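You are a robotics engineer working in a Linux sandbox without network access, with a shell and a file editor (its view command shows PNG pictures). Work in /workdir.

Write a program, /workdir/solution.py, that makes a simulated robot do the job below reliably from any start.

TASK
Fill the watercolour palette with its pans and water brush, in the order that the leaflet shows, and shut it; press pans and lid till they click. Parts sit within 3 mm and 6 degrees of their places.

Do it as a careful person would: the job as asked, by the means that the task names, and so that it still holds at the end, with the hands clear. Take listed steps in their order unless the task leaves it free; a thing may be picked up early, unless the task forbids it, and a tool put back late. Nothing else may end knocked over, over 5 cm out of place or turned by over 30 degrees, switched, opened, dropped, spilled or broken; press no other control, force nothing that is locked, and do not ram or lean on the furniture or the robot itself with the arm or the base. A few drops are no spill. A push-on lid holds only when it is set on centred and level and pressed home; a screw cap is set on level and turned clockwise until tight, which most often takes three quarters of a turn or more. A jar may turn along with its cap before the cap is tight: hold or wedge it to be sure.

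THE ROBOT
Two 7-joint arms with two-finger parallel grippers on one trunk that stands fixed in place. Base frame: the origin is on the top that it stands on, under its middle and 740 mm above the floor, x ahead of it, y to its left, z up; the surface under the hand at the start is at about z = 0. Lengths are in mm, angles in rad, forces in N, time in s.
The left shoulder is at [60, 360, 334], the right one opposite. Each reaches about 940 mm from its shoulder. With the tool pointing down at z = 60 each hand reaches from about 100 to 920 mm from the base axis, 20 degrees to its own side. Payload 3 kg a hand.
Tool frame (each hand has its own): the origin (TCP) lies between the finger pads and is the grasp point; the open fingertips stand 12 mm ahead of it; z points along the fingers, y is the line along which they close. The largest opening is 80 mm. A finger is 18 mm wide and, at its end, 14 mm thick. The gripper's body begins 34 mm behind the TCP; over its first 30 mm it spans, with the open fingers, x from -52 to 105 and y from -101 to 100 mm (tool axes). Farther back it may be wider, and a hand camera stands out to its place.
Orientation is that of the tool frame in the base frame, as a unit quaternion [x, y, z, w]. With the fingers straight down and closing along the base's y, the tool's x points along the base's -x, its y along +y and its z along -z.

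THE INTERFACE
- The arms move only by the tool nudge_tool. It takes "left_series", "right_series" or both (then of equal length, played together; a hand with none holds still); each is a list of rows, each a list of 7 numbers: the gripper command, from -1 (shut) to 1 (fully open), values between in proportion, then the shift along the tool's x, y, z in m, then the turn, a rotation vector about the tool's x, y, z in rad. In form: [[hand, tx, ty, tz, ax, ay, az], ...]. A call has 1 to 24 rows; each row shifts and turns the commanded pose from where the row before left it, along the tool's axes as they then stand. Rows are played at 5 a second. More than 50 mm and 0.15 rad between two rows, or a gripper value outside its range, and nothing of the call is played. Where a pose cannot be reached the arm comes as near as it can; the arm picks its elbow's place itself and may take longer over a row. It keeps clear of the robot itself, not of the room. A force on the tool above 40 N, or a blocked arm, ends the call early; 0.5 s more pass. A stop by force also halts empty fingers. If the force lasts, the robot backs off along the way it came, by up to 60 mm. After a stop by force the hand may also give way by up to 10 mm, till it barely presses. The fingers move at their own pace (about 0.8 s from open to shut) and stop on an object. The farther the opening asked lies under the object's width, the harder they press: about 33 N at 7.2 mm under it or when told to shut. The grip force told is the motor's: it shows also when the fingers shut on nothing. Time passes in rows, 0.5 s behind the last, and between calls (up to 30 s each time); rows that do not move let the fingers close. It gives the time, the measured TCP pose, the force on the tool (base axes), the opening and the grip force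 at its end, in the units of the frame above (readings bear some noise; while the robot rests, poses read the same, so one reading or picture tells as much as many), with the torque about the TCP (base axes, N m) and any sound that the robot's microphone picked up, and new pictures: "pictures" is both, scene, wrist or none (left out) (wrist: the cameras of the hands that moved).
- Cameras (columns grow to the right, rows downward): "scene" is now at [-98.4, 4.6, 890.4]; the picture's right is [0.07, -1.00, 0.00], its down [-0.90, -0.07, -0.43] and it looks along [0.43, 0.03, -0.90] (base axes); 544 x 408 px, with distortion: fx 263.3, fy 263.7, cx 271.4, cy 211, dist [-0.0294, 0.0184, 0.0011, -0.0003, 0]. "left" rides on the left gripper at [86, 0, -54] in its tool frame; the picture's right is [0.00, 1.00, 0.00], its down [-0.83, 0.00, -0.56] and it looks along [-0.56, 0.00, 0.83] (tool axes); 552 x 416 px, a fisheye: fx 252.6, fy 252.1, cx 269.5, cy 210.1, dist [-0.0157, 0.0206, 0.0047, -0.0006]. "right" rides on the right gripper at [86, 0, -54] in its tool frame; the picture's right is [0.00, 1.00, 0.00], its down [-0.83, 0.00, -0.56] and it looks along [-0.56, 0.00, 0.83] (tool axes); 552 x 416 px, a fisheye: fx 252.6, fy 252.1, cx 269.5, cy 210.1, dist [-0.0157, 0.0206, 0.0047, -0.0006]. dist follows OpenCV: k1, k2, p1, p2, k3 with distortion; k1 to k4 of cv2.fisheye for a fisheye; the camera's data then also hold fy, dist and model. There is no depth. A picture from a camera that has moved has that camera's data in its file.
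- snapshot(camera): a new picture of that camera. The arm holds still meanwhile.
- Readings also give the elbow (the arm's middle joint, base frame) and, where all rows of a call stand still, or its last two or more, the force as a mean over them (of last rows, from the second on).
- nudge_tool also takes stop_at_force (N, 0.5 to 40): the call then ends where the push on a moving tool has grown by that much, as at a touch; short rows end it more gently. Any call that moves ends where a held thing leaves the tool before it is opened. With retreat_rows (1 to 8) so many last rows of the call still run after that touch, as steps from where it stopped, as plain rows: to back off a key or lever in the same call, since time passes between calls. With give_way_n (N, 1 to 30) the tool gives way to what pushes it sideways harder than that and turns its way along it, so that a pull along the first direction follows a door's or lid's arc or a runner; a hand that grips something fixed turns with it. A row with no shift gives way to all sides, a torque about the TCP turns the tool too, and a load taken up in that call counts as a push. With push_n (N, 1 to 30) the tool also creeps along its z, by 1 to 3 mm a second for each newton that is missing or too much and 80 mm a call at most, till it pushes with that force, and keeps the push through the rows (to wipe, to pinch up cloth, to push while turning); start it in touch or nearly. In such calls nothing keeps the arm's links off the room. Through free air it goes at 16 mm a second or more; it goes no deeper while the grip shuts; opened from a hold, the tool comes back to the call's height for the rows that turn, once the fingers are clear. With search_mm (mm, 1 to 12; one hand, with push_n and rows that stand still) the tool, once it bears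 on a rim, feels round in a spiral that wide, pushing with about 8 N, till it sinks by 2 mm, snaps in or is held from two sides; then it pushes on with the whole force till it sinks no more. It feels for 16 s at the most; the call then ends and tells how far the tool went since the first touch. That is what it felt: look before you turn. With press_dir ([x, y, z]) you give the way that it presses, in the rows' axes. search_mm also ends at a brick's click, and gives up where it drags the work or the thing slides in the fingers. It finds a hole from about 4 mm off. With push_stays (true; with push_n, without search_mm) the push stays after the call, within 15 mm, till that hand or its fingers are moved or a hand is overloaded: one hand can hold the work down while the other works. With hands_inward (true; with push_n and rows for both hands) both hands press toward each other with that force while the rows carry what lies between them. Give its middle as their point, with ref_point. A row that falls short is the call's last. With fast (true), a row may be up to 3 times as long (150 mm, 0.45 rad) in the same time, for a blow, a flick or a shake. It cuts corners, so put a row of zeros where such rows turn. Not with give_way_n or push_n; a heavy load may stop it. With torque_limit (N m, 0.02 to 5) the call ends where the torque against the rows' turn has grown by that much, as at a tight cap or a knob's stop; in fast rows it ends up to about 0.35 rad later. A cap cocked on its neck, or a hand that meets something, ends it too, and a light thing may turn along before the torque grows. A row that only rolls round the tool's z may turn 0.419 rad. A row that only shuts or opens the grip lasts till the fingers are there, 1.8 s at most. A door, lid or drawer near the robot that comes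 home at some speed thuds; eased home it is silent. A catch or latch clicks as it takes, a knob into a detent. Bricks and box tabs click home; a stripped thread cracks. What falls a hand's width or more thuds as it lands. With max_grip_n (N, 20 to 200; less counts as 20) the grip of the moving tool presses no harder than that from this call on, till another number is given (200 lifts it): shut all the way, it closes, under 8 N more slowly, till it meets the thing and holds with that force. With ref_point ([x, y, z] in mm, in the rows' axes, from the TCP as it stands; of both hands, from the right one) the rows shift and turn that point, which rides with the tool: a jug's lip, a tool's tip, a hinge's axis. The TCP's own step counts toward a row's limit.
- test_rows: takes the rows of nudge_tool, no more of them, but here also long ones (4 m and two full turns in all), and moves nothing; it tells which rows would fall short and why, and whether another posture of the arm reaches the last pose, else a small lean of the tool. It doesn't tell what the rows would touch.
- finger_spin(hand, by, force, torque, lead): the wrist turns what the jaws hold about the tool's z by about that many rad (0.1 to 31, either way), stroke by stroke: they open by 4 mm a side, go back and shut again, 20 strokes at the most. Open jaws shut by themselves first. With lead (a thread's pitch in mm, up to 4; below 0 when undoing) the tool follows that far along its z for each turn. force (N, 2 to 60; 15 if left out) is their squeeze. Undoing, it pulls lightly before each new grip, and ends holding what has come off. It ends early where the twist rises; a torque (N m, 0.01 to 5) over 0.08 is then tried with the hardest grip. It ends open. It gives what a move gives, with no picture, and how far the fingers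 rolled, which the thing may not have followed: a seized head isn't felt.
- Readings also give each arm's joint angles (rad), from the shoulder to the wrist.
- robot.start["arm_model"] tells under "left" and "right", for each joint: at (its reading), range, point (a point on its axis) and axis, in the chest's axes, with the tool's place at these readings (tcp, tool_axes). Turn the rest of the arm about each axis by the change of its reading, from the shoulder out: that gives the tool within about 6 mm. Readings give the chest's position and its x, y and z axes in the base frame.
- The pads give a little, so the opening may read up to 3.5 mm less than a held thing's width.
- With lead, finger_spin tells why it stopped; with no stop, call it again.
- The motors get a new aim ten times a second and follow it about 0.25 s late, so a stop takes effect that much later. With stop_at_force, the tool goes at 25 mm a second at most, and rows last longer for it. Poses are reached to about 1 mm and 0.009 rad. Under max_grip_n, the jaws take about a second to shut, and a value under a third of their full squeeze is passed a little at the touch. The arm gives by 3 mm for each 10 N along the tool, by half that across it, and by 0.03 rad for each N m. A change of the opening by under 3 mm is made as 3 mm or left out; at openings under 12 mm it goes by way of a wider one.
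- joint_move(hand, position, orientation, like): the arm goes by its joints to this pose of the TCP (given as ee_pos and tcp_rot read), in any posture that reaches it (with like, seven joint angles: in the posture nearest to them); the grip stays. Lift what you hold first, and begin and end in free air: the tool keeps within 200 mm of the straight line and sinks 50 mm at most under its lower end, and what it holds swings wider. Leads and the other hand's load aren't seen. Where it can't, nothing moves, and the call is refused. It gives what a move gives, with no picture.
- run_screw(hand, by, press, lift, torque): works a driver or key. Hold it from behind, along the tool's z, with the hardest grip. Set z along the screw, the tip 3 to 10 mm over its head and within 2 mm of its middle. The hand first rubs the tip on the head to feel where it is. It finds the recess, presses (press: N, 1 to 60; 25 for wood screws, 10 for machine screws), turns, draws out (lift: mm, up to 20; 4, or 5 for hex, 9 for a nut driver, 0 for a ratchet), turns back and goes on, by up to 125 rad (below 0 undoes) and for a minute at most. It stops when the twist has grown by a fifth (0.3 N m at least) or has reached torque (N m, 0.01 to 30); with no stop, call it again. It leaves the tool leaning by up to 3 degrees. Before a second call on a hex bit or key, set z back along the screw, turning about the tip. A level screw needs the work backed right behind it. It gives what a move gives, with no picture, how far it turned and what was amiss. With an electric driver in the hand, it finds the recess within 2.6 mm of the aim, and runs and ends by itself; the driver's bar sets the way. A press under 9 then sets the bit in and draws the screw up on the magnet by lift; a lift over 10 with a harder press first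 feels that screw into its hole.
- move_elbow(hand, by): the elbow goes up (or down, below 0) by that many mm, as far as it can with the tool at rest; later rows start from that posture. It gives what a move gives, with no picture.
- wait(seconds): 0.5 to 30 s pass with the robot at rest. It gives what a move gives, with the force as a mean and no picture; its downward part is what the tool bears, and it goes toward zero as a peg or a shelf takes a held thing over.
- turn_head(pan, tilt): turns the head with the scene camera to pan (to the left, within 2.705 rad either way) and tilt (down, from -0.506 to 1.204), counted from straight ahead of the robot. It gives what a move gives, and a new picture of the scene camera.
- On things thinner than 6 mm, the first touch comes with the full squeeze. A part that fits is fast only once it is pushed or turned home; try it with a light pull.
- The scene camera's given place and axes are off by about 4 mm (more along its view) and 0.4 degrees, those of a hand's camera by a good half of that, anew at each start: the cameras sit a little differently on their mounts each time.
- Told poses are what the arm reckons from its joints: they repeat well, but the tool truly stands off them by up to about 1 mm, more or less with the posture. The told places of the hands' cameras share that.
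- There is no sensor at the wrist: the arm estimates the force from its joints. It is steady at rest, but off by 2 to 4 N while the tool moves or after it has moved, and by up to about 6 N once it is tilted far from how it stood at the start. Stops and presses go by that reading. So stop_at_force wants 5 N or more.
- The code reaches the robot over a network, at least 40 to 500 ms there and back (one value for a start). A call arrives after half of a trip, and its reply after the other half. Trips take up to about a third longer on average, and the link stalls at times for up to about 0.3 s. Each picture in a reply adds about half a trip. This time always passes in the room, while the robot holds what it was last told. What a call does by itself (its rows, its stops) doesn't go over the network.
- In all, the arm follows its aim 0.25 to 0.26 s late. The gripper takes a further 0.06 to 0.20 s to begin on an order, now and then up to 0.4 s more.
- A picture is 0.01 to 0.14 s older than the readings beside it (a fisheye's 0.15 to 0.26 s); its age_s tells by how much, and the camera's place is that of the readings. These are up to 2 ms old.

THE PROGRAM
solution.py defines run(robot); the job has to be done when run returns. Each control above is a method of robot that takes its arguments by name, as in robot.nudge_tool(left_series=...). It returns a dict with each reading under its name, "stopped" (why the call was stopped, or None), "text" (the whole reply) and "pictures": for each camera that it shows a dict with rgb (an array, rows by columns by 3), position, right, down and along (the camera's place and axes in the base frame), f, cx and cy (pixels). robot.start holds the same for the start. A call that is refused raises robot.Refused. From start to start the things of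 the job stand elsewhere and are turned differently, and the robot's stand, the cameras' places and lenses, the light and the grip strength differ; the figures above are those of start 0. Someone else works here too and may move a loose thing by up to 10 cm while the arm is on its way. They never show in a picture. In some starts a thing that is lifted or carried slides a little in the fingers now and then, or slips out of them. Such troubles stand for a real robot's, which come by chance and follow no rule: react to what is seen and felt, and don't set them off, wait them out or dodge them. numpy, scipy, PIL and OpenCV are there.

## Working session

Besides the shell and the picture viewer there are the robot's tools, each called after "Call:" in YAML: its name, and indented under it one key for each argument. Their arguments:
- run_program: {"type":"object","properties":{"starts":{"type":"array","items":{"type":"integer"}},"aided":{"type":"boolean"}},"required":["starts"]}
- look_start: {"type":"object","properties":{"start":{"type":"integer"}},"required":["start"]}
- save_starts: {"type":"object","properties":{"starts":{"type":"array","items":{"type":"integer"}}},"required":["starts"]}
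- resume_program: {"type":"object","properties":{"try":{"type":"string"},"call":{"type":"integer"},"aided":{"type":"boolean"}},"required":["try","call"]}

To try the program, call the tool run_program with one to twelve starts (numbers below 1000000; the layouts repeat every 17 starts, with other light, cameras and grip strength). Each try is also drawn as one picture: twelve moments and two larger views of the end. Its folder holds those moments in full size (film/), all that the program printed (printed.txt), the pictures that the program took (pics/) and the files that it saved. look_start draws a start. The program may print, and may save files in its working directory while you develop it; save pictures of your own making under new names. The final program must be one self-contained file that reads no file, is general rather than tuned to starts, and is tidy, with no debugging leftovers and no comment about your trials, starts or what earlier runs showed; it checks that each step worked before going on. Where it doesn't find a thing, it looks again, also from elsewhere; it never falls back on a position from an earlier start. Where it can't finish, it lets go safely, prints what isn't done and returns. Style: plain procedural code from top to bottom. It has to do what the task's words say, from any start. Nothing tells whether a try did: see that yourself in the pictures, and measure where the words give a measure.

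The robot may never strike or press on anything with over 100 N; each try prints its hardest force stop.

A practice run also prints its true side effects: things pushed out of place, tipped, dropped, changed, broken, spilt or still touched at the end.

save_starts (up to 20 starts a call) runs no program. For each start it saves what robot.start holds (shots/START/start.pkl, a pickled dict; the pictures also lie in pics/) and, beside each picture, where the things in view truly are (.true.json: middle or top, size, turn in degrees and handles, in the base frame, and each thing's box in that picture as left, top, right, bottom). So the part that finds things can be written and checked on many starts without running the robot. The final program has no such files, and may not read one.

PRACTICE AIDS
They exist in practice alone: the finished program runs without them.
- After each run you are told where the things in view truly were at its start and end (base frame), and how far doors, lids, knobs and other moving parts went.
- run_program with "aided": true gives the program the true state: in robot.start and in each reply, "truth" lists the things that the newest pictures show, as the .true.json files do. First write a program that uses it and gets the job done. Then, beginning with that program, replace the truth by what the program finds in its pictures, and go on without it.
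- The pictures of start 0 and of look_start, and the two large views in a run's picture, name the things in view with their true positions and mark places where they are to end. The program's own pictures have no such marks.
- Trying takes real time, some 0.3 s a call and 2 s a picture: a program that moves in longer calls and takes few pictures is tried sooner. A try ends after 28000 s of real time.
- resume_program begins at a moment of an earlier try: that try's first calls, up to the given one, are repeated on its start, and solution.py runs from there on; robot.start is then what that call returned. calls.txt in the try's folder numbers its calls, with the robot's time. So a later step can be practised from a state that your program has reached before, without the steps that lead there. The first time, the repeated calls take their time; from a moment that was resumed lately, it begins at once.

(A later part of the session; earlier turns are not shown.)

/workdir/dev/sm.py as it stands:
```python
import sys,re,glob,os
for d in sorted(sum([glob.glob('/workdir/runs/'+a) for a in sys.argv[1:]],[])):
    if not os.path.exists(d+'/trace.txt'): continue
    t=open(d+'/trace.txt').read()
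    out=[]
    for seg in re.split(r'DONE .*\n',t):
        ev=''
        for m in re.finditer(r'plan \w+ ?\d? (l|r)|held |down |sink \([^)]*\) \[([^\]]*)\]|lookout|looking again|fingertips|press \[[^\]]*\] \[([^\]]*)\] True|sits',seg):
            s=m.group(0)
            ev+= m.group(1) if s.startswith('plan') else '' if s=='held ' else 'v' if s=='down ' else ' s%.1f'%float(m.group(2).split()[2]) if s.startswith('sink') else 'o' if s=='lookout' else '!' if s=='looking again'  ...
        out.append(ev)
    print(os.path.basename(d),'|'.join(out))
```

Call:
run_program:
  starts: [423,440,441,442,443,444,445,446,447,448,452,453]
  aided: true

```text
start 423: the program ran to its end; ended at 521 s after 506 calls; force stops 0; side effects: none; picture: runs/054_start423/film.png
truly, at the start (base frame, mm): water brush middle [436.0, 190.0, 24.0], turned -180.0 degrees; watercolour pan middle [283.0, 57.0, 12.0], turned 113.0 degrees; watercolour pan middle [386.0, 372.0, 12.0], turned -78.0 degrees; watercolour pan middle [295.0, -51.0, 9.0], turned -132.0 degrees; watercolour pan middle [445.0, 309.0, 12.0], turned -107.0 degrees; watercolour pan middle [476.0, 45.0, 9.0], turned -97.0 degrees; watercolour pan middle [283.0, 336.0, 12.0], turned 99.0 degrees; watercolour pan middle [445.0, 363.0, 12.0], turned -73.0 degrees; palette lid middle [360.0, 190.0, 16.0], turned -90.0 degrees; pocket palette leaflet middle [604.0, 219.0, 133.0], turned -90.0 degrees; small board middle [340.0, 190.0, 12.0], turned -90.0 degrees; watercolour palette middle [260.0, 190.0, 11.0], turned -90.0 degrees
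truly, at the end (base frame, mm): water brush middle [243.0, 191.0, 18.0], turned -180.0 degrees; watercolour pan middle [267.0, 265.0, 18.0], turned 90.0 degrees; watercolour pan middle [267.0, 240.0, 18.0], turned -90.0 degrees; watercolour pan middle [267.0, 215.0, 18.0], turned -90.0 degrees; watercolour pan middle [267.0, 190.0, 18.0], turned -90.0 degrees; watercolour pan middle [267.0, 165.0, 18.0], turned -90.0 degrees; watercolour pan middle [267.0, 140.0, 18.0], turned 90.0 degrees; watercolour pan middle [267.0, 115.0, 18.0], turned -90.0 degrees; palette lid middle [259.0, 190.0, 19.0], turned -90.0 degrees; watercolour palette middle [259.0, 190.0, 11.0], turned -90.0 degrees; small board middle [340.0, 191.0, 12.0], turned -90.0 degrees; pocket palette leaflet middle [604.0, 219.0, 133.0], turned -90.0 degrees; yellow t-shirt middle [310.0, -248.0, 18.0], its own corners (two of the hem, then the upper outer ends) [[355.0, -184.0, 1.0], [324.0, -123.0, 2.0], [250.0, -194.0, 44.0], [391.0, -178.0, 16.0]], the middle of its top edge [319.0, -333.0, 34.0], 29% lying open
The palette is filled and shut.

start 440: the program ran to its end; ended at 556 s after 480 calls; force stops 0; side effects: none; picture: runs/054_start440/film.png
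truly, at the start (base frame, mm): water brush middle [436.0, 190.0, 24.0], turned -180.0 degrees; watercolour pan middle [283.0, 57.0, 12.0], turned 113.0 degrees; watercolour pan middle [386.0, 372.0, 12.0], turned -78.0 degrees; watercolour pan middle [295.0, -51.0, 9.0], turned -132.0 degrees; watercolour pan middle [445.0, 309.0, 12.0], turned -107.0 degrees; watercolour pan middle [476.0, 45.0, 9.0], turned -97.0 degrees; watercolour pan middle [283.0, 336.0, 12.0], turned 99.0 degrees; watercolour pan middle [445.0, 363.0, 12.0], turned -73.0 degrees; palette lid middle [360.0, 190.0, 16.0], turned -90.0 degrees; pocket palette leaflet middle [604.0, 219.0, 133.0], turned -90.0 degrees; small board middle [340.0, 190.0, 12.0], turned -90.0 degrees; watercolour palette middle [260.0, 190.0, 11.0], turned -90.0 degrees
truly, at the end (base frame, mm): water brush middle [242.0, 191.0, 18.0], turned -180.0 degrees; watercolour pan middle [267.0, 265.0, 18.0], turned 90.0 degrees; watercolour pan middle [267.0, 240.0, 18.0], turned -90.0 degrees; watercolour pan middle [267.0, 215.0, 18.0], turned -90.0 degrees; watercolour pan middle [267.0, 190.0, 18.0], turned -90.0 degrees; watercolour pan middle [267.0, 165.0, 18.0], turned -90.0 degrees; watercolour pan middle [267.0, 140.0, 18.0], turned 90.0 degrees; watercolour pan middle [267.0, 115.0, 18.0], turned -90.0 degrees; palette lid middle [259.0, 190.0, 19.0], turned -90.0 degrees; watercolour palette middle [259.0, 190.0, 11.0], turned -90.0 degrees; small board middle [340.0, 191.0, 12.0], turned -90.0 degrees; pocket palette leaflet middle [604.0, 219.0, 133.0], turned -90.0 degrees; yellow t-shirt middle [310.0, -248.0, 18.0], its own corners (two of the hem, then the upper outer ends) [[355.0, -184.0, 1.0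], [324.0, -123.0, 2.0], [250.0, -194.0, 44.0], [391.0, -178.0, 16.0]], the middle of its top edge [319.0, -333.0, 34.0], 29% lying open
The palette is filled and shut.

start 441: the program ran to its end; ended at 693 s after 491 calls; force stops 0; side effects: none; picture: runs/054_start441/film.png
truly, at the start (base frame, mm): water brush middle [436.0, 290.0, 24.0], turned -180.0 degrees; watercolour pan middle [362.0, 52.0, 10.0], turned 126.0 degrees; watercolour pan middle [287.0, 473.0, 12.0], turned -92.0 degrees; watercolour pan middle [219.0, 68.0, 12.0], turned -60.0 degrees; watercolour pan middle [368.0, 487.0, 12.0], turned 160.0 degrees; watercolour pan middle [264.0, 162.0, 12.0], turned 21.0 degrees; watercolour pan middle [204.0, 507.0, 9.0], turned 145.0 degrees; watercolour pan middle [394.0, 422.0, 12.0], turned -88.0 degrees; palette lid middle [360.0, 290.0, 16.0], turned -90.0 degrees; yellow t-shirt middle [310.0, -148.0, 18.0], its own corners (two of the hem, then the upper outer ends) [[355.0, -84.0, 1.0], [324.0, -23.0, 2.0], [250.0, -94.0, 44.0], [391.0, -78.0, 16.0]], the middle of its top edge [319.0, -233.0, 34.0], 29% lying open; pocket palette leaflet middle [602.0, 276.0, 133.0], turned -96.0 degrees; watercolour palette middle [260.0, 290.0, 11.0], turned -90.0 degrees; small board middle [340.0, 290.0, 12.0], turned -90.0 degrees
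truly, at the end (base frame, mm): water brush middle [243.0, 289.0, 18.0], turned 180.0 degrees; watercolour pan middle [268.0, 364.0, 18.0], turned 90.0 degrees; watercolour pan middle [268.0, 339.0, 18.0], turned 90.0 degrees; watercolour pan middle [268.0, 314.0, 18.0], turned -90.0 degrees; watercolour pan middle [268.0, 289.0, 18.0], turned 90.0 degrees; watercolour pan middle [268.0, 264.0, 18.0], turned -90.0 degrees; watercolour pan middle [268.0, 239.0, 18.0], turned 90.0 degrees; watercolour pan middle [268.0, 214.0, 18.0], turned -90.0 degrees; palette lid middle [260.0, 289.0, 19.0], turned -90.0 degrees; watercolour palette middle [260.0, 289.0, 11.0], turned -90.0 degrees; small board middle [340.0, 290.0, 12.0], turned -90.0 degrees; pocket palette leaflet middle [602.0, 276.0, 133.0], turned -96.0 degrees; yellow t-shirt middle [310.0, -148.0, 18.0], its own corners (two of the hem, then the upper outer ends) [[355.0, -84.0, 1.0], [324.0, -23.0, 2.0], [250.0, -94.0, 44.0], [391.0, -78.0, 16.0]], the middle of its top edge [319.0, -233.0, 34.0], 29% lying open
The palette is filled and shut.

start 442: the program ran to its end; ended at 468 s after 429 calls; force stops 0; side effects: none; picture: runs/054_start442/film.png
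truly, at the start (base frame, mm): water brush middle [436.0, 140.0, 24.0], turned -180.0 degrees; watercolour pan middle [235.0, -87.0, 12.0], turned 156.0 degrees; watercolour pan middle [228.0, 308.0, 12.0], turned 96.0 degrees; watercolour pan middle [244.0, -33.0, 12.0], turned -159.0 degrees; watercolour pan middle [396.0, 329.0, 12.0], turned -135.0 degrees; watercolour pan middle [355.0, -3.0, 12.0], turned -105.0 degrees; watercolour pan middle [446.0, 296.0, 12.0], turned 103.0 degrees; watercolour pan middle [436.0, 247.0, 12.0], turned -98.0 degrees; palette lid middle [360.0, 140.0, 16.0], turned -90.0 degrees; pocket palette leaflet middle [613.0, 56.0, 133.0], turned -91.0 degrees; small board middle [340.0, 140.0, 12.0], turned -90.0 degrees
truly, at the end (base frame, mm): water brush middle [242.0, 140.0, 18.0], turned 180.0 degrees; watercolour pan middle [267.0, 214.0, 18.0], turned 90.0 degrees; watercolour pan middle [267.0, 189.0, 18.0], turned 90.0 degrees; watercolour pan middle [267.0, 164.0, 18.0], turned -91.0 degrees; watercolour pan middle [267.0, 139.0, 18.0], turned 90.0 degrees; watercolour pan middle [267.0, 114.0, 18.0], turned -90.0 degrees; watercolour pan middle [267.0, 89.0, 18.0], turned 90.0 degrees; watercolour pan middle [267.0, 64.0, 18.0], turned -90.0 degrees; palette lid middle [259.0, 139.0, 19.0], turned -90.0 degrees; watercolour palette middle [259.0, 139.0, 11.0], turned -90.0 degrees; small board middle [340.0, 141.0, 12.0], turned -90.0 degrees; pocket palette leaflet middle [613.0, 56.0, 133.0], turned -91.0 degrees; yellow t-shirt middle [310.0, -298.0, 18.0], its own corners (two of the hem, then the upper outer ends) [[355.0, -234.0, 1.0], [324.0, -173.0, 2.0], [250.0, -244.0, 44.0], [391.0, -228.0, 16.0]],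 the middle of its top edge [319.0, -383.0, 34.0], 29% lying open
pan 4: it slipped out of the fingers; looking again
The palette is filled and shut.

start 443: the program ran to its end; ended at 562 s after 481 calls; force stops 0; side effects: none; picture: runs/054_start443/film.png
truly, at the start (base frame, mm): water brush middle [436.0, 240.0, 24.0], turned -180.0 degrees; watercolour pan middle [343.0, 71.0, 12.0], turned -151.0 degrees; watercolour pan middle [402.0, 482.0, 9.0], turned -64.0 degrees; watercolour pan middle [267.0, -1.0, 9.0], turned 176.0 degrees; watercolour pan middle [375.0, 426.0, 12.0], turned -139.0 degrees; watercolour pan middle [464.0, 386.0, 12.0], turned 164.0 degrees; watercolour pan middle [281.0, 434.0, 12.0], turned 51.0 degrees; watercolour pan middle [281.0, 371.0, 12.0], turned 175.0 degrees; palette lid middle [360.0, 240.0, 16.0], turned -90.0 degrees; pocket palette leaflet middle [613.0, 211.0, 133.0], turned -91.0 degrees; small board middle [340.0, 240.0, 12.0], turned -90.0 degrees; watercolour palette middle [260.0, 240.0, 11.0], turned -90.0 degrees; yellow t-shirt middle [310.0, -198.0, 18.0], its own corners (two of the hem, then the upper outer ends) [[355.0, -134.0, 1.0], [324.0, -74.0, 2.0], [250.0, -144.0, 44.0], [391.0, -128.0, 16.0]], the middle of its top edge [318.0, -283.0, 34.0], 29% lying open
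truly, at the end (base frame, mm): water brush middle [244.0, 239.0, 18.0], turned 180.0 degrees; watercolour pan middle [268.0, 314.0, 18.0], turned 90.0 degrees; watercolour pan middle [268.0, 289.0, 18.0], turned -90.0 degrees; watercolour pan middle [268.0, 264.0, 18.0], turned 90.0 degrees; watercolour pan middle [268.0, 239.0, 18.0], turned 90.0 degrees; watercolour pan middle [268.0, 214.0, 18.0], turned 90.0 degrees; watercolour pan middle [268.0, 189.0, 18.0], turned -89.0 degrees; watercolour pan middle [268.0, 164.0, 18.0], turned 90.0 degrees; palette lid middle [260.0, 239.0, 19.0], turned -90.0 degrees; watercolour palette middle [260.0, 239.0, 11.0], turned -90.0 degrees; small board middle [340.0, 240.0, 12.0], turned -90.0 degrees; pocket palette leaflet middle [613.0, 211.0, 133.0], turned -91.0 degrees; yellow t-shirt middle [310.0, -198.0, 18.0], its own corners (two of the hem, then the upper outer ends) [[355.0, -134.0, 1.0], [324.0, -74.0, 2.0], [250.0, -144.0, 44.0], [391.0, -128.0, 16.0]], the middle of its top edge [318.0, -283.0, 34.0], 29% lying open
The palette is filled and shut.

start 444: the program ran to its end; ended at 587 s after 516 calls; force stops 0; side effects: none; picture: runs/054_start444/film.png
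truly, at the start (base frame, mm): water brush middle [436.0, 190.0, 24.0], turned -180.0 degrees; watercolour pan middle [363.0, -20.0, 12.0], turned -12.0 degrees; watercolour pan middle [199.0, 312.0, 10.0], turned -175.0 degrees; watercolour pan middle [374.0, 69.0, 12.0], turned 95.0 degrees; watercolour pan middle [475.0, 310.0, 10.0], turned 37.0 degrees; watercolour pan middle [206.0, -16.0, 10.0], turned 66.0 degrees; watercolour pan middle [399.0, 322.0, 12.0], turned -20.0 degrees; watercolour pan middle [244.0, 47.0, 12.0], turned -19.0 degrees; palette lid middle [360.0, 190.0, 16.0], turned -90.0 degrees; pocket palette leaflet middle [612.0, 201.0, 133.0], turned -90.0 degrees; small board middle [340.0, 190.0, 12.0], turned -90.0 degrees; watercolour palette middle [260.0, 190.0, 11.0], turned -90.0 degrees
truly, at the end (base frame, mm): water brush middle [242.0, 191.0, 18.0], turned -180.0 degrees; watercolour pan middle [266.0, 265.0, 18.0], turned -90.0 degrees; watercolour pan middle [267.0, 240.0, 18.0], turned 90.0 degrees; watercolour pan middle [267.0, 215.0, 18.0], turned 90.0 degrees; watercolour pan middle [267.0, 190.0, 18.0], turned 90.0 degrees; watercolour pan middle [267.0, 165.0, 18.0], turned 90.0 degrees; watercolour pan middle [267.0, 140.0, 18.0], turned -89.0 degrees; watercolour pan middle [267.0, 115.0, 18.0], turned -90.0 degrees; palette lid middle [259.0, 190.0, 19.0], turned -90.0 degrees; watercolour palette middle [259.0, 190.0, 11.0], turned -90.0 degrees; small board middle [340.0, 191.0, 12.0], turned -90.0 degrees; pocket palette leaflet middle [612.0, 201.0, 133.0], turned -90.0 degrees; yellow t-shirt middle [310.0, -248.0, 18.0], its own corners (two of the hem, then the upper outer ends) [[355.0, -184.0, 1.0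], [324.0, -124.0, 2.0], [250.0, -194.0, 44.0], [391.0, -178.0, 16.0]], the middle of its top edge [318.0, -333.0, 34.0], 29% lying open
The palette is filled and shut.

start 445: the program ran to its end; ended at 530 s after 458 calls; force stops 0; side effects: none; picture: runs/054_start445/film.png
truly, at the start (base frame, mm): water brush middle [436.0, 190.0, 24.0], turned -180.0 degrees; watercolour pan middle [460.0, 25.0, 12.0], turned -108.0 degrees; watercolour pan middle [318.0, 49.0, 12.0], turned -74.0 degrees; watercolour pan middle [321.0, -52.0, 9.0], turned -6.0 degrees; watercolour pan middle [253.0, 429.0, 10.0], turned -74.0 degrees; watercolour pan middle [264.0, 0.0, 12.0], turned 58.0 degrees; watercolour pan middle [237.0, 349.0, 12.0], turned 24.0 degrees; watercolour pan middle [369.0, 379.0, 12.0], turned 41.0 degrees; palette lid middle [360.0, 190.0, 16.0], turned -90.0 degrees; pocket palette leaflet middle [619.0, 188.0, 133.0], turned -88.0 degrees; small board middle [340.0, 190.0, 12.0], turned -90.0 degrees; watercolour palette middle [260.0, 190.0, 11.0], turned -90.0 degrees
truly, at the end (base frame, mm): water brush middle [243.0, 191.0, 18.0], turned -180.0 degrees; watercolour pan middle [267.0, 265.0, 18.0], turned -90.0 degrees; watercolour pan middle [267.0, 240.0, 18.0], turned -90.0 degrees; watercolour pan middle [267.0, 215.0, 18.0], turned -90.0 degrees; watercolour pan middle [267.0, 190.0, 18.0], turned -90.0 degrees; watercolour pan middle [267.0, 165.0, 18.0], turned 90.0 degrees; watercolour pan middle [267.0, 140.0, 18.0], turned -91.0 degrees; watercolour pan middle [267.0, 115.0, 18.0], turned -90.0 degrees; palette lid middle [259.0, 190.0, 19.0], turned -90.0 degrees; watercolour palette middle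 [259.0, 190.0, 11.0], turned -90.0 degrees; small board middle [340.0, 191.0, 12.0], turned -90.0 degrees; pocket palette leaflet middle [619.0, 188.0, 133.0], turned -88.0 degrees; yellow t-shirt middle [310.0, -248.0, 18.0], its own corners (two of the hem, then the upper outer ends) [[355.0, -184.0, 1.0], [324.0, -123.0, 1.0], [250.0, -194.0, 44.0], [391.0, -178.0, 16.0]], the middle of its top edge [319.0, -333.0, 34.0], 29% lying open
The palette is filled and shut.

start 446: the program ran to its end; ended at 471 s after 413 calls; force stops 0; side effects: none; picture: runs/054_start446/film.png
truly, at the start (base frame, mm): water brush middle [436.0, 190.0, 24.0], turned -180.0 degrees; watercolour pan middle [412.0, -50.0, 10.0], turned 28.0 degrees; watercolour pan middle [261.0, 56.0, 12.0], turned 62.0 degrees; watercolour pan middle [420.0, 32.0, 12.0], turned 114.0 degrees; watercolour pan middle [398.0, 360.0, 12.0], turned 168.0 degrees; watercolour pan middle [226.0, -1.0, 12.0], turned -1.0 degrees; watercolour pan middle [404.0, 419.0, 12.0], turned 57.0 degrees; watercolour pan middle [476.0, 98.0, 10.0], turned 125.0 degrees; palette lid middle [360.0, 190.0, 16.0], turned -90.0 degrees; pocket palette leaflet middle [612.0, 109.0, 133.0], turned -92.0 degrees; small board middle [340.0, 190.0, 12.0], turned -90.0 degrees
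truly, at the end (base frame, mm): water brush middle [243.0, 191.0, 18.0], turned 180.0 degrees; watercolour pan middle [268.0, 265.0, 18.0], turned 90.0 degrees; watercolour pan middle [268.0, 240.0, 18.0], turned 90.0 degrees; watercolour pan middle [267.0, 215.0, 18.0], turned 90.0 degrees; watercolour pan middle [267.0, 190.0, 18.0], turned 89.0 degrees; watercolour pan middle [267.0, 165.0, 18.0], turned 90.0 degrees; watercolour pan middle [267.0, 140.0, 18.0], turned -91.0 degrees; watercolour pan middle [267.0, 115.0, 18.0], turned 90.0 degrees; palette lid middle [259.0, 190.0, 19.0], turned -90.0 degrees; watercolour palette middle [259.0, 190.0, 11.0], turned -90.0 degrees; small board middle [340.0, 191.0, 12.0], turned -90.0 degrees; pocket palette leaflet middle [612.0, 109.0, 133.0], turned -92.0 degrees; yellow t-shirt middle [310.0, -248.0, 18.0], its own corners (two of the hem, then the upper outer ends) [[355.0, -184.0, 1.0], [324.0, -123.0, 2.0], [250.0, -194.0, 44.0], [391.0, -178.0, 16.0]], the middle of its top edge [319.0, -333.0, 34.0], 29% lying open
The palette is filled and shut.

start 447: the program ran to its end; ended at 715 s after 608 calls; force stops 0; side effects: none; picture: runs/054_start447/film.png
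truly, at the start (base frame, mm): water brush middle [436.0, 390.0, 24.0], turned -180.0 degrees; watercolour pan middle [206.0, 193.0, 10.0], turned 67.0 degrees; watercolour pan middle [203.0, 552.0, 9.0], turned 22.0 degrees; watercolour pan middle [287.0, 213.0, 12.0], turned 153.0 degrees; watercolour pan middle [449.0, 511.0, 12.0], turned 148.0 degrees; watercolour pan middle [439.0, 212.0, 12.0], turned 83.0 degrees; watercolour pan middle [462.0, 572.0, 12.0], turned -15.0 degrees; watercolour pan middle [415.0, 562.0, 12.0], turned -131.0 degrees; palette lid middle [360.0, 390.0, 16.0], turned -90.0 degrees; pocket palette leaflet middle [600.0, 311.0, 133.0], turned -93.0 degrees; small board middle [340.0, 390.0, 12.0], turned -90.0 degrees; watercolour palette middle [260.0, 390.0, 11.0], turned -90.0 degrees; yellow t-shirt middle [310.0, -48.0, 18.0], its own corners (two of the hem, then the upper outer ends) [[355.0, 16.0, 1.0], [324.0, 77.0, 2.0], [250.0, 6.0, 44.0], [391.0, 22.0, 16.0]], the middle of its top edge [319.0, -133.0, 34.0], 29% lying open
truly, at the end (base frame, mm): water brush middle [244.0, 395.0, 18.0], turned 180.0 degrees; watercolour pan middle [268.0, 469.0, 18.0], turned -91.0 degrees; watercolour pan middle [269.0, 444.0, 18.0], turned 90.0 degrees; watercolour pan middle [268.0, 419.0, 18.0], turned -91.0 degrees; watercolour pan middle [268.0, 394.0, 18.0], turned -90.0 degrees; watercolour pan middle [268.0, 369.0, 18.0], turned 90.0 degrees; watercolour pan middle [268.0, 344.0, 18.0], turned -90.0 degrees; watercolour pan middle [268.0, 319.0, 18.0], turned 90.0 degrees; palette lid middle [260.0, 394.0, 19.0], turned -90.0 degrees; watercolour palette middle [260.0, 394.0, 11.0], turned -90.0 degrees; small board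 middle [340.0, 391.0, 12.0], turned -90.0 degrees; pocket palette leaflet middle [600.0, 311.0, 133.0], turned -93.0 degrees; yellow t-shirt middle [310.0, -48.0, 18.0], its own corners (two of the hem, then the upper outer ends) [[355.0, 16.0, 1.0], [324.0, 77.0, 2.0], [250.0, 6.0, 44.0], [391.0, 22.0, 16.0]], the middle of its top edge [319.0, -133.0, 34.0], 29% lying open
lid: lid does not show where it was gripped; looking again
The palette is filled and shut.

start 448: the program ran to its end; ended at 721 s after 539 calls; force stops 0; side effects: none; picture: runs/054_start448/film.png
truly, at the start (base frame, mm): water brush middle [436.0, 190.0, 24.0], turned -180.0 degrees; watercolour pan middle [223.0, 53.0, 12.0], turned -100.0 degrees; watercolour pan middle [457.0, 374.0, 12.0], turned -65.0 degrees; watercolour pan middle [298.0, -49.0, 9.0], turned -101.0 degrees; watercolour pan middle [294.0, 404.0, 12.0], turned 100.0 degrees; watercolour pan middle [389.0, 339.0, 12.0], turned 156.0 degrees; watercolour pan middle [454.0, 316.0, 12.0], turned -127.0 degrees; watercolour pan middle [199.0, 376.0, 10.0], turned 174.0 degrees; palette lid middle [360.0, 190.0, 16.0], turned -90.0 degrees; pocket palette leaflet middle [610.0, 152.0, 133.0], turned -86.0 degrees; small board middle [340.0, 190.0, 12.0], turned -90.0 degrees; watercolour palette middle [260.0, 190.0, 11.0], turned -90.0 degrees
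truly, at the end (base frame, mm): water brush middle [242.0, 190.0, 18.0], turned -180.0 degrees; watercolour pan middle [266.0, 264.0, 18.0], turned -90.0 degrees; watercolour pan middle [266.0, 239.0, 18.0], turned -90.0 degrees; watercolour pan middle [266.0, 214.0, 18.0], turned -90.0 degrees; watercolour pan middle [266.0, 189.0, 18.0], turned 90.0 degrees; watercolour pan middle [266.0, 164.0, 18.0], turned 90.0 degrees; watercolour pan middle [266.0, 139.0, 18.0], turned 90.0 degrees; watercolour pan middle [266.0, 114.0, 18.0], turned 90.0 degrees; palette lid middle [258.0, 189.0, 19.0], turned -90.0 degrees; watercolour palette middle [258.0, 189.0, 11.0], turned -90.0 degrees; small board middle [340.0, 191.0, 12.0], turned -90.0 degrees; pocket palette leaflet middle [610.0, 152.0, 133.0], turned -86.0 degrees; yellow t-shirt middle [310.0, -248.0, 18.0], its own corners (two of the hem, then the upper outer ends) [[355.0, -184.0, 1.0], [324.0, -123.0, 2.0], [250.0, -194.0, 44.0], [391.0, -178.0, 16.0]], the middle of its top edge [319.0, -333.0, 34.0], 29% lying open
The palette is filled and shut.

start 452: the program ran to its end; ended at 789 s after 612 calls; force stops 0; side effects: none; picture: runs/054_start452/film.png
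truly, at the start (base frame, mm): water brush middle [436.0, 390.0, 24.0], turned -180.0 degrees; watercolour pan middle [439.0, 190.0, 12.0], turned 55.0 degrees; watercolour pan middle [472.0, 400.0, 10.0], turned 4.0 degrees; watercolour pan middle [455.0, 275.0, 12.0], turned -80.0 degrees; watercolour pan middle [476.0, 513.0, 9.0], turned 101.0 degrees; watercolour pan middle [203.0, 523.0, 9.0], turned -162.0 degrees; watercolour pan middle [223.0, 576.0, 12.0], turned -29.0 degrees; watercolour pan middle [442.0, 589.0, 12.0], turned 29.0 degrees; palette lid middle [360.0, 390.0, 16.0], turned -90.0 degrees; pocket palette leaflet middle [614.0, 348.0, 133.0], turned -88.0 degrees; small board middle [340.0, 390.0, 12.0], turned -90.0 degrees; watercolour palette middle [260.0, 390.0, 11.0], turned -90.0 degrees; yellow t-shirt middle [310.0, -48.0, 18.0], its own corners (two of the hem, then the upper outer ends) [[355.0, 16.0, 1.0], [324.0, 77.0, 2.0], [250.0, 6.0, 44.0], [391.0, 22.0, 16.0]], the middle of its top edge [319.0, -133.0, 34.0], 29% lying open
truly, at the end (base frame, mm): water brush middle [243.0, 393.0, 18.0], turned 180.0 degrees; watercolour pan middle [267.0, 468.0, 18.0], turned -90.0 degrees; watercolour pan middle [267.0, 443.0, 18.0], turned -90.0 degrees; watercolour pan middle [267.0, 418.0, 18.0], turned -90.0 degrees; watercolour pan middle [267.0, 393.0, 18.0], turned -90.0 degrees; watercolour pan middle [267.0, 368.0, 18.0], turned 90.0 degrees; watercolour pan middle [267.0, 343.0, 18.0], turned -90.0 degrees; watercolour pan middle [267.0, 318.0, 18.0], turned -90.0 degrees; palette lid middle [259.0, 393.0, 19.0], turned -90.0 degrees; watercolour palette middle [259.0, 393.0, 11.0], turned -90.0 degrees; small board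 middle [340.0, 390.0, 12.0], turned -90.0 degrees; pocket palette leaflet middle [614.0, 348.0, 133.0], turned -88.0 degrees; yellow t-shirt middle [310.0, -48.0, 18.0], its own corners (two of the hem, then the upper outer ends) [[355.0, 16.0, 1.0], [324.0, 77.0, 2.0], [250.0, 6.0, 44.0], [391.0, 22.0, 16.0]], the middle of its top edge [319.0, -133.0, 34.0], 29% lying open
The palette is filled and shut.

start 453: the program ran to its end; ended at 933 s after 682 calls; force stops 1, the hardest at 41 N; side effects: none; picture: runs/054_start453/film.png
truly, at the start (base frame, mm): water brush middle [436.0, 390.0, 24.0], turned -180.0 degrees; watercolour pan middle [219.0, 176.0, 12.0], turned -105.0 degrees; watercolour pan middle [475.0, 416.0, 10.0], turned -161.0 degrees; watercolour pan middle [441.0, 198.0, 12.0], turned -82.0 degrees; watercolour pan middle [363.0, 578.0, 12.0], turned 36.0 degrees; watercolour pan middle [390.0, 268.0, 12.0], turned -101.0 degrees; watercolour pan middle [220.0, 597.0, 12.0], turned 52.0 degrees; watercolour pan middle [307.0, 590.0, 12.0], turned -46.0 degrees; palette lid middle [360.0, 390.0, 16.0], turned -90.0 degrees; pocket palette leaflet middle [619.0, 364.0, 133.0], turned -92.0 degrees; small board middle [340.0, 390.0, 12.0], turned -90.0 degrees; watercolour palette middle [260.0, 390.0, 11.0], turned -90.0 degrees; yellow t-shirt middle [310.0, -48.0, 18.0], its own corners (two of the hem, then the upper outer ends) [[355.0, 16.0, 1.0], [324.0, 77.0, 2.0], [250.0, 6.0, 44.0], [391.0, 22.0, 16.0]], the middle of its top edge [319.0, -133.0, 34.0], 29% lying open
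truly, at the end (base frame, mm): water brush middle [243.0, 390.0, 18.0], turned 180.0 degrees; watercolour pan middle [268.0, 467.0, 18.0], turned 90.0 degrees; watercolour pan middle [268.0, 442.0, 18.0], turned 90.0 degrees; watercolour pan middle [268.0, 417.0, 18.0], turned 90.0 degrees; watercolour pan middle [268.0, 392.0, 18.0], turned -90.0 degrees; watercolour pan middle [268.0, 367.0, 18.0], turned -90.0 degrees; watercolour pan middle [268.0, 342.0, 18.0], turned -90.0 degrees; watercolour pan middle [268.0, 317.0, 18.0], turned -89.0 degrees; palette lid middle [260.0, 392.0, 19.0], turned -90.0 degrees; watercolour palette middle [260.0, 392.0, 11.0], turned -90.0 degrees; small board middle [340.0, 390.0, 12.0], turned -90.0 degrees; pocket palette leaflet middle [619.0, 364.0, 133.0], turned -92.0 degrees; yellow t-shirt middle [310.0, -48.0, 18.0], its own corners (two of the hem, then the upper outer ends) [[355.0, 16.0, 1.0], [324.0, 77.0, 2.0], [250.0, 6.0, 44.0], [391.0, 22.0, 16.0]], the middle of its top edge [319.0, -133.0, 34.0], 29% lying open
pan 6: it slipped out of the fingers; looking again
pan 7: it slipped out of the fingers; looking again
lid: it slipped out of the fingers; looking again
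The palette is filled and shut.
```

```bash
cd /workdir/dev; python sm.py '054*'; cd ../runs; awk '/DONE pan 5/{f=1} f{print}' 054_start453/trace.txt | cut -c1-190 | head -120; grep -n -i "force\|stop" 054_start453/calls.txt | head
```

```text
054_start423 r s1.1 c19|rvr s1.2 c22|rvr s1.1 c20|rvr s1.1 c20|rvr s3.0 s6.3 s1.6 c20|r s1.5 c19|lvrr s1.3 c22|r|r c10|
054_start440 r s1.6 c18|rvr s1.2 c17|rvr s1.2 c16|rvr s1.5 c18|rvr s1.3 c14|r s1.5 c16|lvr s1.0 c14|r|r c10|
054_start441 rvr s1.8 c17|rvr s1.0 c21|r s1.1 c19|lvr s1.4 c20|r s1.4 c19|lllvr s1.5 c19|l s0.7|r|r c12|
054_start442 r s1.5 c20|rvr s1.4 c16|r s1.4 c16|r!r s1.4 c12|r s1.4 c17|r s1.2 c15|r s1.2 c16|r|r c8|
054_start443 r s1.7 c19|lvr s0.9 c16|rvr s1.5 c20|r s1.3 c16|lvr s1.6 c17|l s1.5 c16|rvr s1.8 c19|r|r c12|
054_start444 oor s2.0 c18|rvrvr s1.5 c18|r s1.9 c14|rvr s1.7 c18|rrvor s0.4F|r s1.0 c16|r s1.8 c15|r|r c12|
054_start445 rvr s1.3 c17|r s1.4 c20|rvr s1.0 c17|rvr s1.6 c20|r s1.2 c19|rvr s1.2 c22|r s1.1 c17|r|r c11|
054_start446 rvr s1.7 c20|r s1.8 c17|r s1.0 c18|r s1.6 c18|r s0.9 c18|r s1.3 c12|rvr s1.6 c17|r|r c11|
054_start447 orvl s1.7 c19|lllvl s1.3 c14|l s1.4 c14|lvr s1.2 c17|rvr s1.4 c18|lvr s1.0 c20|lvr s0.6 c18|r|rrvr!vr c9|
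054_start448 oor s1.6 c20|lvr s1.1 c21|rvr s1.4 c18|rvr s1.3 c23|r s1.1 c20|r s1.2 c16|rorvrvr s1.2 c16|r|r c9|
054_start452 ool s1.7 c15|lvl s1.0 c10|lvl s0.6 c13|llvr s1.3 c18|llllllllvr s0.8 c17|lvr s1.0 c18|lvr s1.3 c18|rF|rvr c12|
054_start453 ol s3.3 s3.0|lvl s1.1|rvl s1.5 c13|lvr s0.8 c15|r s0.8 c16|lv!oooolllvr s0.9 c21|lvr!r s1.0 c15|lvrFFF|r!F c12|
DONE pan 5 398.6
plan pan 6 left 5.42 [218.05 598.05  20.93  -0.1    0.08   0.92] 45 None
      [pic 48 call 313] refit pan 6 1.0 False (218.6 597.5 11.9 | -0.0 0.0 yaw 141.9)
      [pic 49 call 316] refit pan 6 1.0 False (218.8 597.8 12.0 | -0.0 0.0 yaw 142.1)
   held pan 6 29.0 True (0.0 -1.8 8.8 | -172.2 -0.0 yaw -90.0)
down pan 6 [357.68 228.22  21.83   0.13   0.    -1.57]
pan 6: it slipped out of the fingers; looking again
      [pic 50 call 330]    [pic 51 call 334] refit palette 0.7 False (257.2 391.3 10.2 | -0.0 0.1 yaw 0.2)
   refit lid 0.08 False None
   refit brush 0.75 False (433.4 390.9 23.6 | 0.1 0.0 yaw 0.7)
   refit pan 6 0 False None
   refit pan 7 0.79 False (303.2 589.5 11.8 | -0.0 0.0 yaw 42.9)
lookout right [437.5 315.3 127.7   0.   -0.    3.1] 118.6 True
      [pic 52 call 339] refit lid 0 False None
   refit pan 6 0 False None
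   bare 0.23 (404.5 400.2 24.1 | -110.1 -46.2 yaw 88.2)
lookout right [378.1 165.  127.7   0.   -0.    1.6] 39.9 True
      [pic 53 call 343] refit lid 0 False None
   refit pan 6 0 False None
   bare 0.18 (458.6 167.6 15.0 | -0.7 90.0 yaw 0.5)
lookout left [496.9 465.5 127.7   0.   -0.   -2.4] 37.8 True
      [pic 54 call 350] refit lid 0 False None
   refit pan 6 0 False None
   bare 0.27 (372.2 405.5 15.4 | -31.4 -84.4 yaw -110.4)
lookout left [376.3 615.  127.9   0.   -0.   -1.6] 36.2 True
      [pic 55 call 354] refit lid 0 False None
   refit pan 6 0 True (394.4 378.1 11.9 | -0.0 -0.0 yaw -116.1)
plan pan 6 left 5.25 [394.44 378.06  19.88  -0.    -0.    -0.46] 39 None
      [pic 56 call 359] refit pan 6 0.0 True (406.5 413.2 14.7 | -4.5 -14.1 yaw 69.9)
plan pan 6 left 5.89 [406.23 413.9   23.97  -0.08  -0.12  -0.01] 50 None
      [pic 57 call 364] refit pan 6 0.65 False (409.3 410.9 14.1 | -6.8 -10.5 yaw 67.6)
   refit pan 6 0.4 False None
      [pic 58 call 371]    [pic 59 call 375] refit palette 0.7 False (257.2 391.0 10.8 | -0.1 0.1 yaw 0.3)
   refit lid 0 True (379.5 409.5 14.2 | 0.0 -3.0 yaw 0.4)
   refit brush 0.83 False (433.5 390.7 23.8 | 0.1 0.0 yaw 1.0)
   refit pan 6 0 True (391.7 415.3 30.2 | -0.0 0.0 yaw -110.0)
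   refit pan 7 0.86 False (303.2 589.2 11.8 | -0.0 0.0 yaw 43.6)
plan pan 6 left 5.0 [391.68 415.3   41.24  -0.     0.    -1.92] 34 None
      [pic 60 call 383] refit pan 6 1.0 False (393.0 414.7 30.2 | -0.0 0.0 yaw -110.5)
      [pic 61 call 386] refit pan 6 0.93 False (392.7 413.9 30.3 | 0.0 -0.0 yaw -110.6)
   held pan 6 18.0 False (0.5 -0.0 10.6 | -107.4 -144.3 yaw -73.6)
down pan 6 [377.09 250.05  23.61   0.    -0.    -3.14]    [pic 62 call 397] refit pan 6 1.0 False (378.2 250.2 11.9 | 0.0 -0.0 yaw -179.8)
plan pan 6 right 2.25 [378.2  252.18  23.94  -0.13  -0.     1.57] 45 [267.63 343.35  29.68  -0.13  -0.     1.58]    [pic 63 call 407] refit pan 6 1.0 False (379.3 249.9 11.9 | -0.0 0.0 yaw -
      [pic 64 call 410] refit pan 6 1.0 False (379.1 249.9 11.9 | -0.0 0.0 yaw -179.4)
   held pan 6 29.0 True (-0.0 -2.1 12.2 | -172.3 0.0 yaw -90.0)
      [pic 65 call 415] grip pan 6 1.0 40 (-0.0 -0.1 0.0 | -0.1 0.0 yaw 0.0)
      [pic 66 call 419] grip pan 6 0.98 39 (-0.0 -0.2 0.0 | -0.1 0.0 yaw 0.0)
   refit palette 0.74 False (259.3 391.4 10.9 | 0.2 -0.0 yaw 0.4)
      [pic 67 call 422] grip pan 6 1.0 40 (-0.0 0.2 0.0 | -0.0 0.0 yaw 0.0)
   refit palette 0.75 False (259.3 391.7 11.0 | 0.3 -0.0 yaw 0.3)
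   sink (0, 0, 0) [ 0.478 -0.167  0.94   0.002  0.002  0.001] [0.2, -0.1, 2.7] press [268.4, 342.5, 31.3] [ 0.4 -0.1  4.3] False
   press [268.4, 342.6, 31.2] [ 0.4 -1.1  6.6] False
   press [268.1, 342.8, 31.5] [ 0.  -2.1  8.5] False
   press [268.1, 342.8, 31.4] [ 0.6 -1.2 10.8] False
   press [268.0, 342.9, 31.4] [-0.4 -2.5 12.6] False
   press [268.1, 343.0, 31.2] [-1.  -5.  16.5] False
   press [268.0, 342.7, 30.2] [-1.9 -8.  20.6] True
      [pic 68 call 441] refit palette 0.72 False (259.3 391.4 11.0 | 0.1 -0.0 yaw 0.4)
   refit pan 6 0.93 False (266.6 341.2 18.5 | -0.0 -0.0 yaw -179.8)
   sits pan 6 (-0.8 0.1 -0.0 | -0.1 0.0 yaw 179.8)
DONE pan 6 601.0
plan pan 7 left 4.6 [303.17 589.22  19.84  -0.     0.    -0.81] 45 None
      [pic 69 call 449] refit pan 7 1.0 False (306.0 590.8 11.8 | 0.0 0.0 yaw 44.5)
      [pic 70 call 452] refit pan 7 1.0 False (306.0 590.7 11.9 | 0.0 0.0 yaw 44.4)
   held pan 7 29.0 True (-0.0 0.6 7.5 | -179.6 0.0 yaw -90.0)
down pan 7 [357.67 230.62  20.59   0.    -0.    -1.56]    [pic 71 call 463] refit pan 7 1.0 False (357.3 230.0 11.9 | 0.0 -0.0 yaw 0.4)
plan pan 7 right 2.0 [357.29 232.02  24.78  -0.26  -0.     1.58] 45 [267.61 318.44  30.9   -0.26  -0.     1.58]    [pic 72 call 472] refit pan 7 1.0 False (357.7 230.2 11.9 | -0.0 0.0 yaw 0.
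      [pic 73 call 475] refit pan 7 1.0 False (357.5 230.2 11.9 | -0.0 0.0 yaw 0.3)
   held pan 7 29.0 True (0.0 2.1 13.0 | 165.2 -0.0 yaw 90.0)
      [pic 74 call 480] grip pan 7 1.0 40 (0.0 0.4 -0.0 | -0.0 -0.0 yaw 0.0)
pan 7: it slipped out of the fingers; looking again
      [pic 75 call 491]    [pic 76 call 495] refit palette 0.68 False (257.6 391.7 10.3 | -0.0 -0.0 yaw 0.4)
   refit lid 0.8 False (379.2 409.9 13.8 | 0.2 -0.3 yaw 0.4)
   refit brush 0.72 False (434.1 391.4 23.4 | 0.1 0.0 yaw 1.4)
   refit pan 7 0 True (307.1 277.5 11.7 | 0.0 0.0 yaw 17.7)
plan pan 7 right 2.0 [306.54 279.39  24.66  -0.25  -0.08   1.88] 45 [267.61 318.44  30.9   -0.26  -0.     1.58]    [pic 77 call 501] refit pan 7 1.0 False (308.9 277.7 11.9 | -0.0 -0.0 yaw 1
      [pic 78 call 504] refit pan 7 1.0 False (308.8 277.7 11.9 | -0.0 -0.0 yaw 17.4)
   held pan 7 29.0 True (-0.0 1.4 12.8 | 164.9 0.0 yaw 90.0)
      [pic 79 call 509] grip pan 7 1.0 40 (0.0 -0.4 0.0 | 0.0 -0.0 yaw 0.0)
      [pic 80 call 513] grip pan 7 1.0 40 (-0.0 0.0 0.0 | 0.0 0.0 yaw -0.0)
   refit palette 0.68 False (259.4 391.7 11.3 | 0.1 -0.1 yaw 0.4)
      [pic 81 call 516] grip pan 7 1.0 40 (-0.0 -0.0 -0.0 | -0.0 0.0 yaw -0.0)
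   refit palette 0.75 False (259.4 392.4 10.4 | 0.1 -0.0 yaw 0.4)
   sink (0, 0, 0) [-0.396 -0.413  0.998  0.006  0.005  0.005] [0.4, 2.2, 2.5] press [268.0, 317.5, 32.1] [ 0.  -1.   6.1] False
   press [268.0, 317.3, 32.1] [0.  0.8 7.3] False
   press [268.0, 317.3, 32.1] [-0.2  0.4  9.1] False
   press [268.1, 317.3, 32.0] [-0.5 -0.5 11.1] False
   press [268.2, 317.5, 32.0] [-0.6 -1.5 13. ] False
   press [268.1, 317.7, 31.1] [ 0.1 -0.4 14.7] True
      [pic 82 call 534] refit palette 0.66 False (259.1 391.7 11.2 | -0.0 -0.0 yaw 0.5)
   refit pan 7 1.0 False (267.4 316.5 18.6 | -0.0 0.0 yaw 1.0)
   sits pan 7 (-0.1 -0.1 0.0 | -0.0 0.0 yaw 0.6)
DONE pan 7 723.1
plan lid left 8.67 [378.61 489.83  25.08   0.    -0.    -1.56] 80 None
      [pic 83 call 542] refit lid 0.67 False (379.9 408.5 14.5 | -0.0 0.0 yaw -0.1)
      [pic 84 call 545] refit lid 0.68 False (380.0 408.6 15.0 | -0.0 0.0 yaw -0.1)
   held lid 59.6 True (0.0 80.6 10.2 | 179.7 -0.0 yaw -90.0)
down lid [356.54 430.53  28.1    0.    -0.    -1.56]    [pic 85 call 556] refit lid 0.79 False (357.4 349.8 16.0 | -0.2 0.0 yaw 0.5)
plan brush right 3.22 [435.48 333.37  34.36   0.39   0.01   1.59] 30 [245.83 333.6   45.19   0.4    0.29   1.52]    [pic 86 call 565] refit brush 0.85 False (435.2 391.7 22.8 | -0.0 -0.0 yaw
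      [pic 87 call 568] refit brush 0.81 False (435.2 391.7 22.9 | -0.1 -0.0 yaw 0.3)
   held brush 10.6 True (0.0 -58.1 10.7 | -157.5 -0.0 yaw 90.0)
      [pic 88 call 573] grip brush 0.75 80 (0.1 0.1 0.9 | 0.5 -0.0 yaw -0.1)
      [pic 89 call 577] grip brush 0.72 76 (-0.0 0.0 0.0 | -0.1 -0.0 yaw 0.0)
   refit palette 0.62 False (259.7 392.5 10.4 | 0.1 -0.0 yaw 0.2)
      [pic 90 call 580] grip brush 0.72 76 (0.0 0.0 -0.0 | -0.1 -0.0 yaw 0.0)
   refit palette 0.61 False (259.8 392.2 10.6 | 0.0 -0.1 yaw 0.2)
      [pic 91 call 583] grip brush 0.68 72 (-0.0 -0.0 0.1 | 0.1 -0.0 yaw -0.0)
   refit palette 0.5 False (259.9 393.4 10.3 | 0.0 -0.1 yaw 0.2)
      [pic 92 call 591] refit palette 0.72 False (259.8 391.6 11.1 | 0.0 0.3 yaw 0.4)
   refit brush 0.88 False (242.9 389.1 18.4 | 0.1 0.0 yaw -0.1)
   sits brush (0.0 -2.4 0.1 | 0.1 -0.3 yaw -0.5)
   fingertips right [358.58 392.45  49.16   0.    -0.59   0.01] -2.8198784928824594 [-0.1  1.1  0.3]    [pic 93 call 604] refit palette 0.76 False (259.9 391.4 10.8 | -0.0 0.3 yaw 0.4)
   refit brush 0.9 False (243.0 388.8 18.3 | 0.1 -0.0 yaw -0.1)
   fingertips right [358.73 391.98  49.17   0.    -0.59   0.01] -2.1168522528590827 [0.1 1.5 0.7]    [pic 94 call 617] refit palette 0.75 False (259.9 391.5 10.9 | -0.0 0.3 yaw 0.4)
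   refit brush 0.87 False (243.0 388.9 18.4 | 0.1 -0.0 yaw -0.2)
   fingertips right [358.69 392.1   49.28   0.    -0.6    0.01] -2.6725718255667275 [0.  0.9 0. ]    [pic 95 call 630] refit palette 0.74 False (260.0 391.4 10.7 | -0.0 0.3 yaw 0.4)
   refit brush 0.87 False (243.1 388.8 18.3 | 0.1 -0.0 yaw -0.1)
DONE brush 868.6
plan lid right 4.16 [357.17 377.83  27.96   0.13   0.     1.58] 80 [259.88 419.44  30.76   0.13   0.01   1.58]    [pic 96 call 637] refit palette 0.85 False (259.5 391.7 10.7 | 0.0 0.2 yaw 0
      [pic 97 call 641] refit lid 0.88 False (358.5 350.9 14.8 | -0.0 0.0 yaw 1.0)
```

```bash
cd /workdir/runs; awk '/DONE brush/{f=1} f{print}' 054_start453/trace.txt | cut -c1-200; grep -h "fingertips" 04[4-9]*/trace.txt 05*/trace.txt | cut -c1-90 | sort | uniq | awk '{print}' | tail -40; cat ../dev/calls.py | head -30
```

```text
DONE brush 868.6
plan lid right 4.16 [357.17 377.83  27.96   0.13   0.     1.58] 80 [259.88 419.44  30.76   0.13   0.01   1.58]    [pic 96 call 637] refit palette 0.85 False (259.5 391.7 10.7 | 0.0 0.2 yaw 0.2)
      [pic 97 call 641] refit lid 0.88 False (358.5 350.9 14.8 | -0.0 0.0 yaw 1.0)
      [pic 98 call 644] refit lid 0.71 False (358.6 352.0 14.7 | -0.1 -0.0 yaw 1.1)
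   held lid 59.4 True (0.0 28.2 11.7 | -172.1 -0.0 yaw 90.0)
      [pic 99 call 649] grip lid 0.42 49 (-0.7 0.0 1.9 | -0.7 0.0 yaw -0.8)
lid: it slipped out of the fingers; looking again
      [pic 100 call 660]    [pic 101 call 664] refit palette 0.22 False None
   refit lid 0 True (256.9 391.7 19.9 | -0.3 -0.0 yaw 0.4)
      [pic 102 call 669] refit lid 0.82 False (259.1 392.2 19.0 | -0.1 0.0 yaw 0.4)
   sits lid (-0.5 0.6 0.3 | -0.1 -0.1 yaw 0.1)
   fingertips right [259.66 391.18  41.     0.     0.     1.58] 0.3658359972943046 [-0.4 -3.3  5.7] press [260.3, 390.5, 41.5] [-0.9 -4.5  7.4] False
   press [260.3, 390.6, 41.4] [ 0.3 -4.3 10.6] False
   press [260.3, 390.7, 41.4] [-0.2 -4.9 11.8] False
   press [260.3, 390.5, 40.7] [-0.7 -3.6 11.8] True
DONE lid 931.1
The palette is filled and shut.
   fingertips left [267.64 439.51  38.99  -0.     0.6    0.  ] 1.265035896323937 [-1.2 -0.
   fingertips right [238.07 290.97  38.14   0.     0.3    3.14] -0.38736988384191307 [-0.2
   fingertips right [238.64 390.36  38.14  -0.     0.3    3.14] -1.0972562316630317 [ 1.3 
   fingertips right [238.97 292.49  38.14   0.     0.3    3.14] 0.1815139259651275 [ 0.3 -
   fingertips right [239.29 391.82  38.16   0.     0.31   3.13] -0.3302023825149121 [-3.2 
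   fingertips right [240.32 292.69  38.15  -0.     0.3    3.14] -0.44346839477964295 [ 0.1
   fingertips right [258.94 392.15  41.     0.01  -0.     3.14] 0.5816454175114529 [0.  0.
   fingertips right [259.66 391.18  41.     0.     0.     1.58] 0.3658359972943046 [-0.4 -
   fingertips right [268.92 166.87  36.     0.    -0.     1.58] 0.2725448060627187 [-0.6 -
   fingertips right [269.2  240.42  36.     0.     0.     1.57] 0.9728438407363456 [-0.8 -
   fingertips right [358.58 392.45  49.16   0.    -0.59   0.01] -2.8198784928824594 [-0.1 
   fingertips right [358.69 392.1   49.28   0.    -0.6    0.01] -2.6725718255667275 [0.  0
   fingertips right [358.73 391.98  49.17   0.    -0.59   0.01] -2.1168522528590827 [0.1 1
   fingertips right [360.11 391.2   49.01  -0.    -0.59  -0.01] -3.367964894739977 [ 1.5 -
import sys; from rl import *
from scipy.spatial.transform import Rotation
L=log(sys.argv[1]); a,b=int(sys.argv[2]),int(sys.argv[3])
for i in range(a,b):
    n,kw,r=L[i]
    if isinstance(r,str): print(i,n,'REFUSED',r[:150]); continue
    if n=='nudge_tool':
        h='left' if 'left_series' in kw else 'right'; rows=np.array(kw[h+'_series'])
        print(i,h[0],len(rows),'g%.0f'%((rows[-1,0]+1)*40),(rows[:,1:4].sum(0)*1000).round(1),{k:v for k,v in kw.items() if 'series' not in k} or '','->',r[h+'_ee_pos'],'F',r[h+'_force'],'w',r[h+'_gripper_width'],'j',np.round(r[h+'_joint angles'],2).tolist() if len(sys.argv)>4 else '',(r['stopped'] or '')[:90],'SNAP' if 'snap' in r['text'] else '')
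    else: print(i,n, r['text'][:200] if n=='test_rows' and 'short' in r['text'] else '')
```

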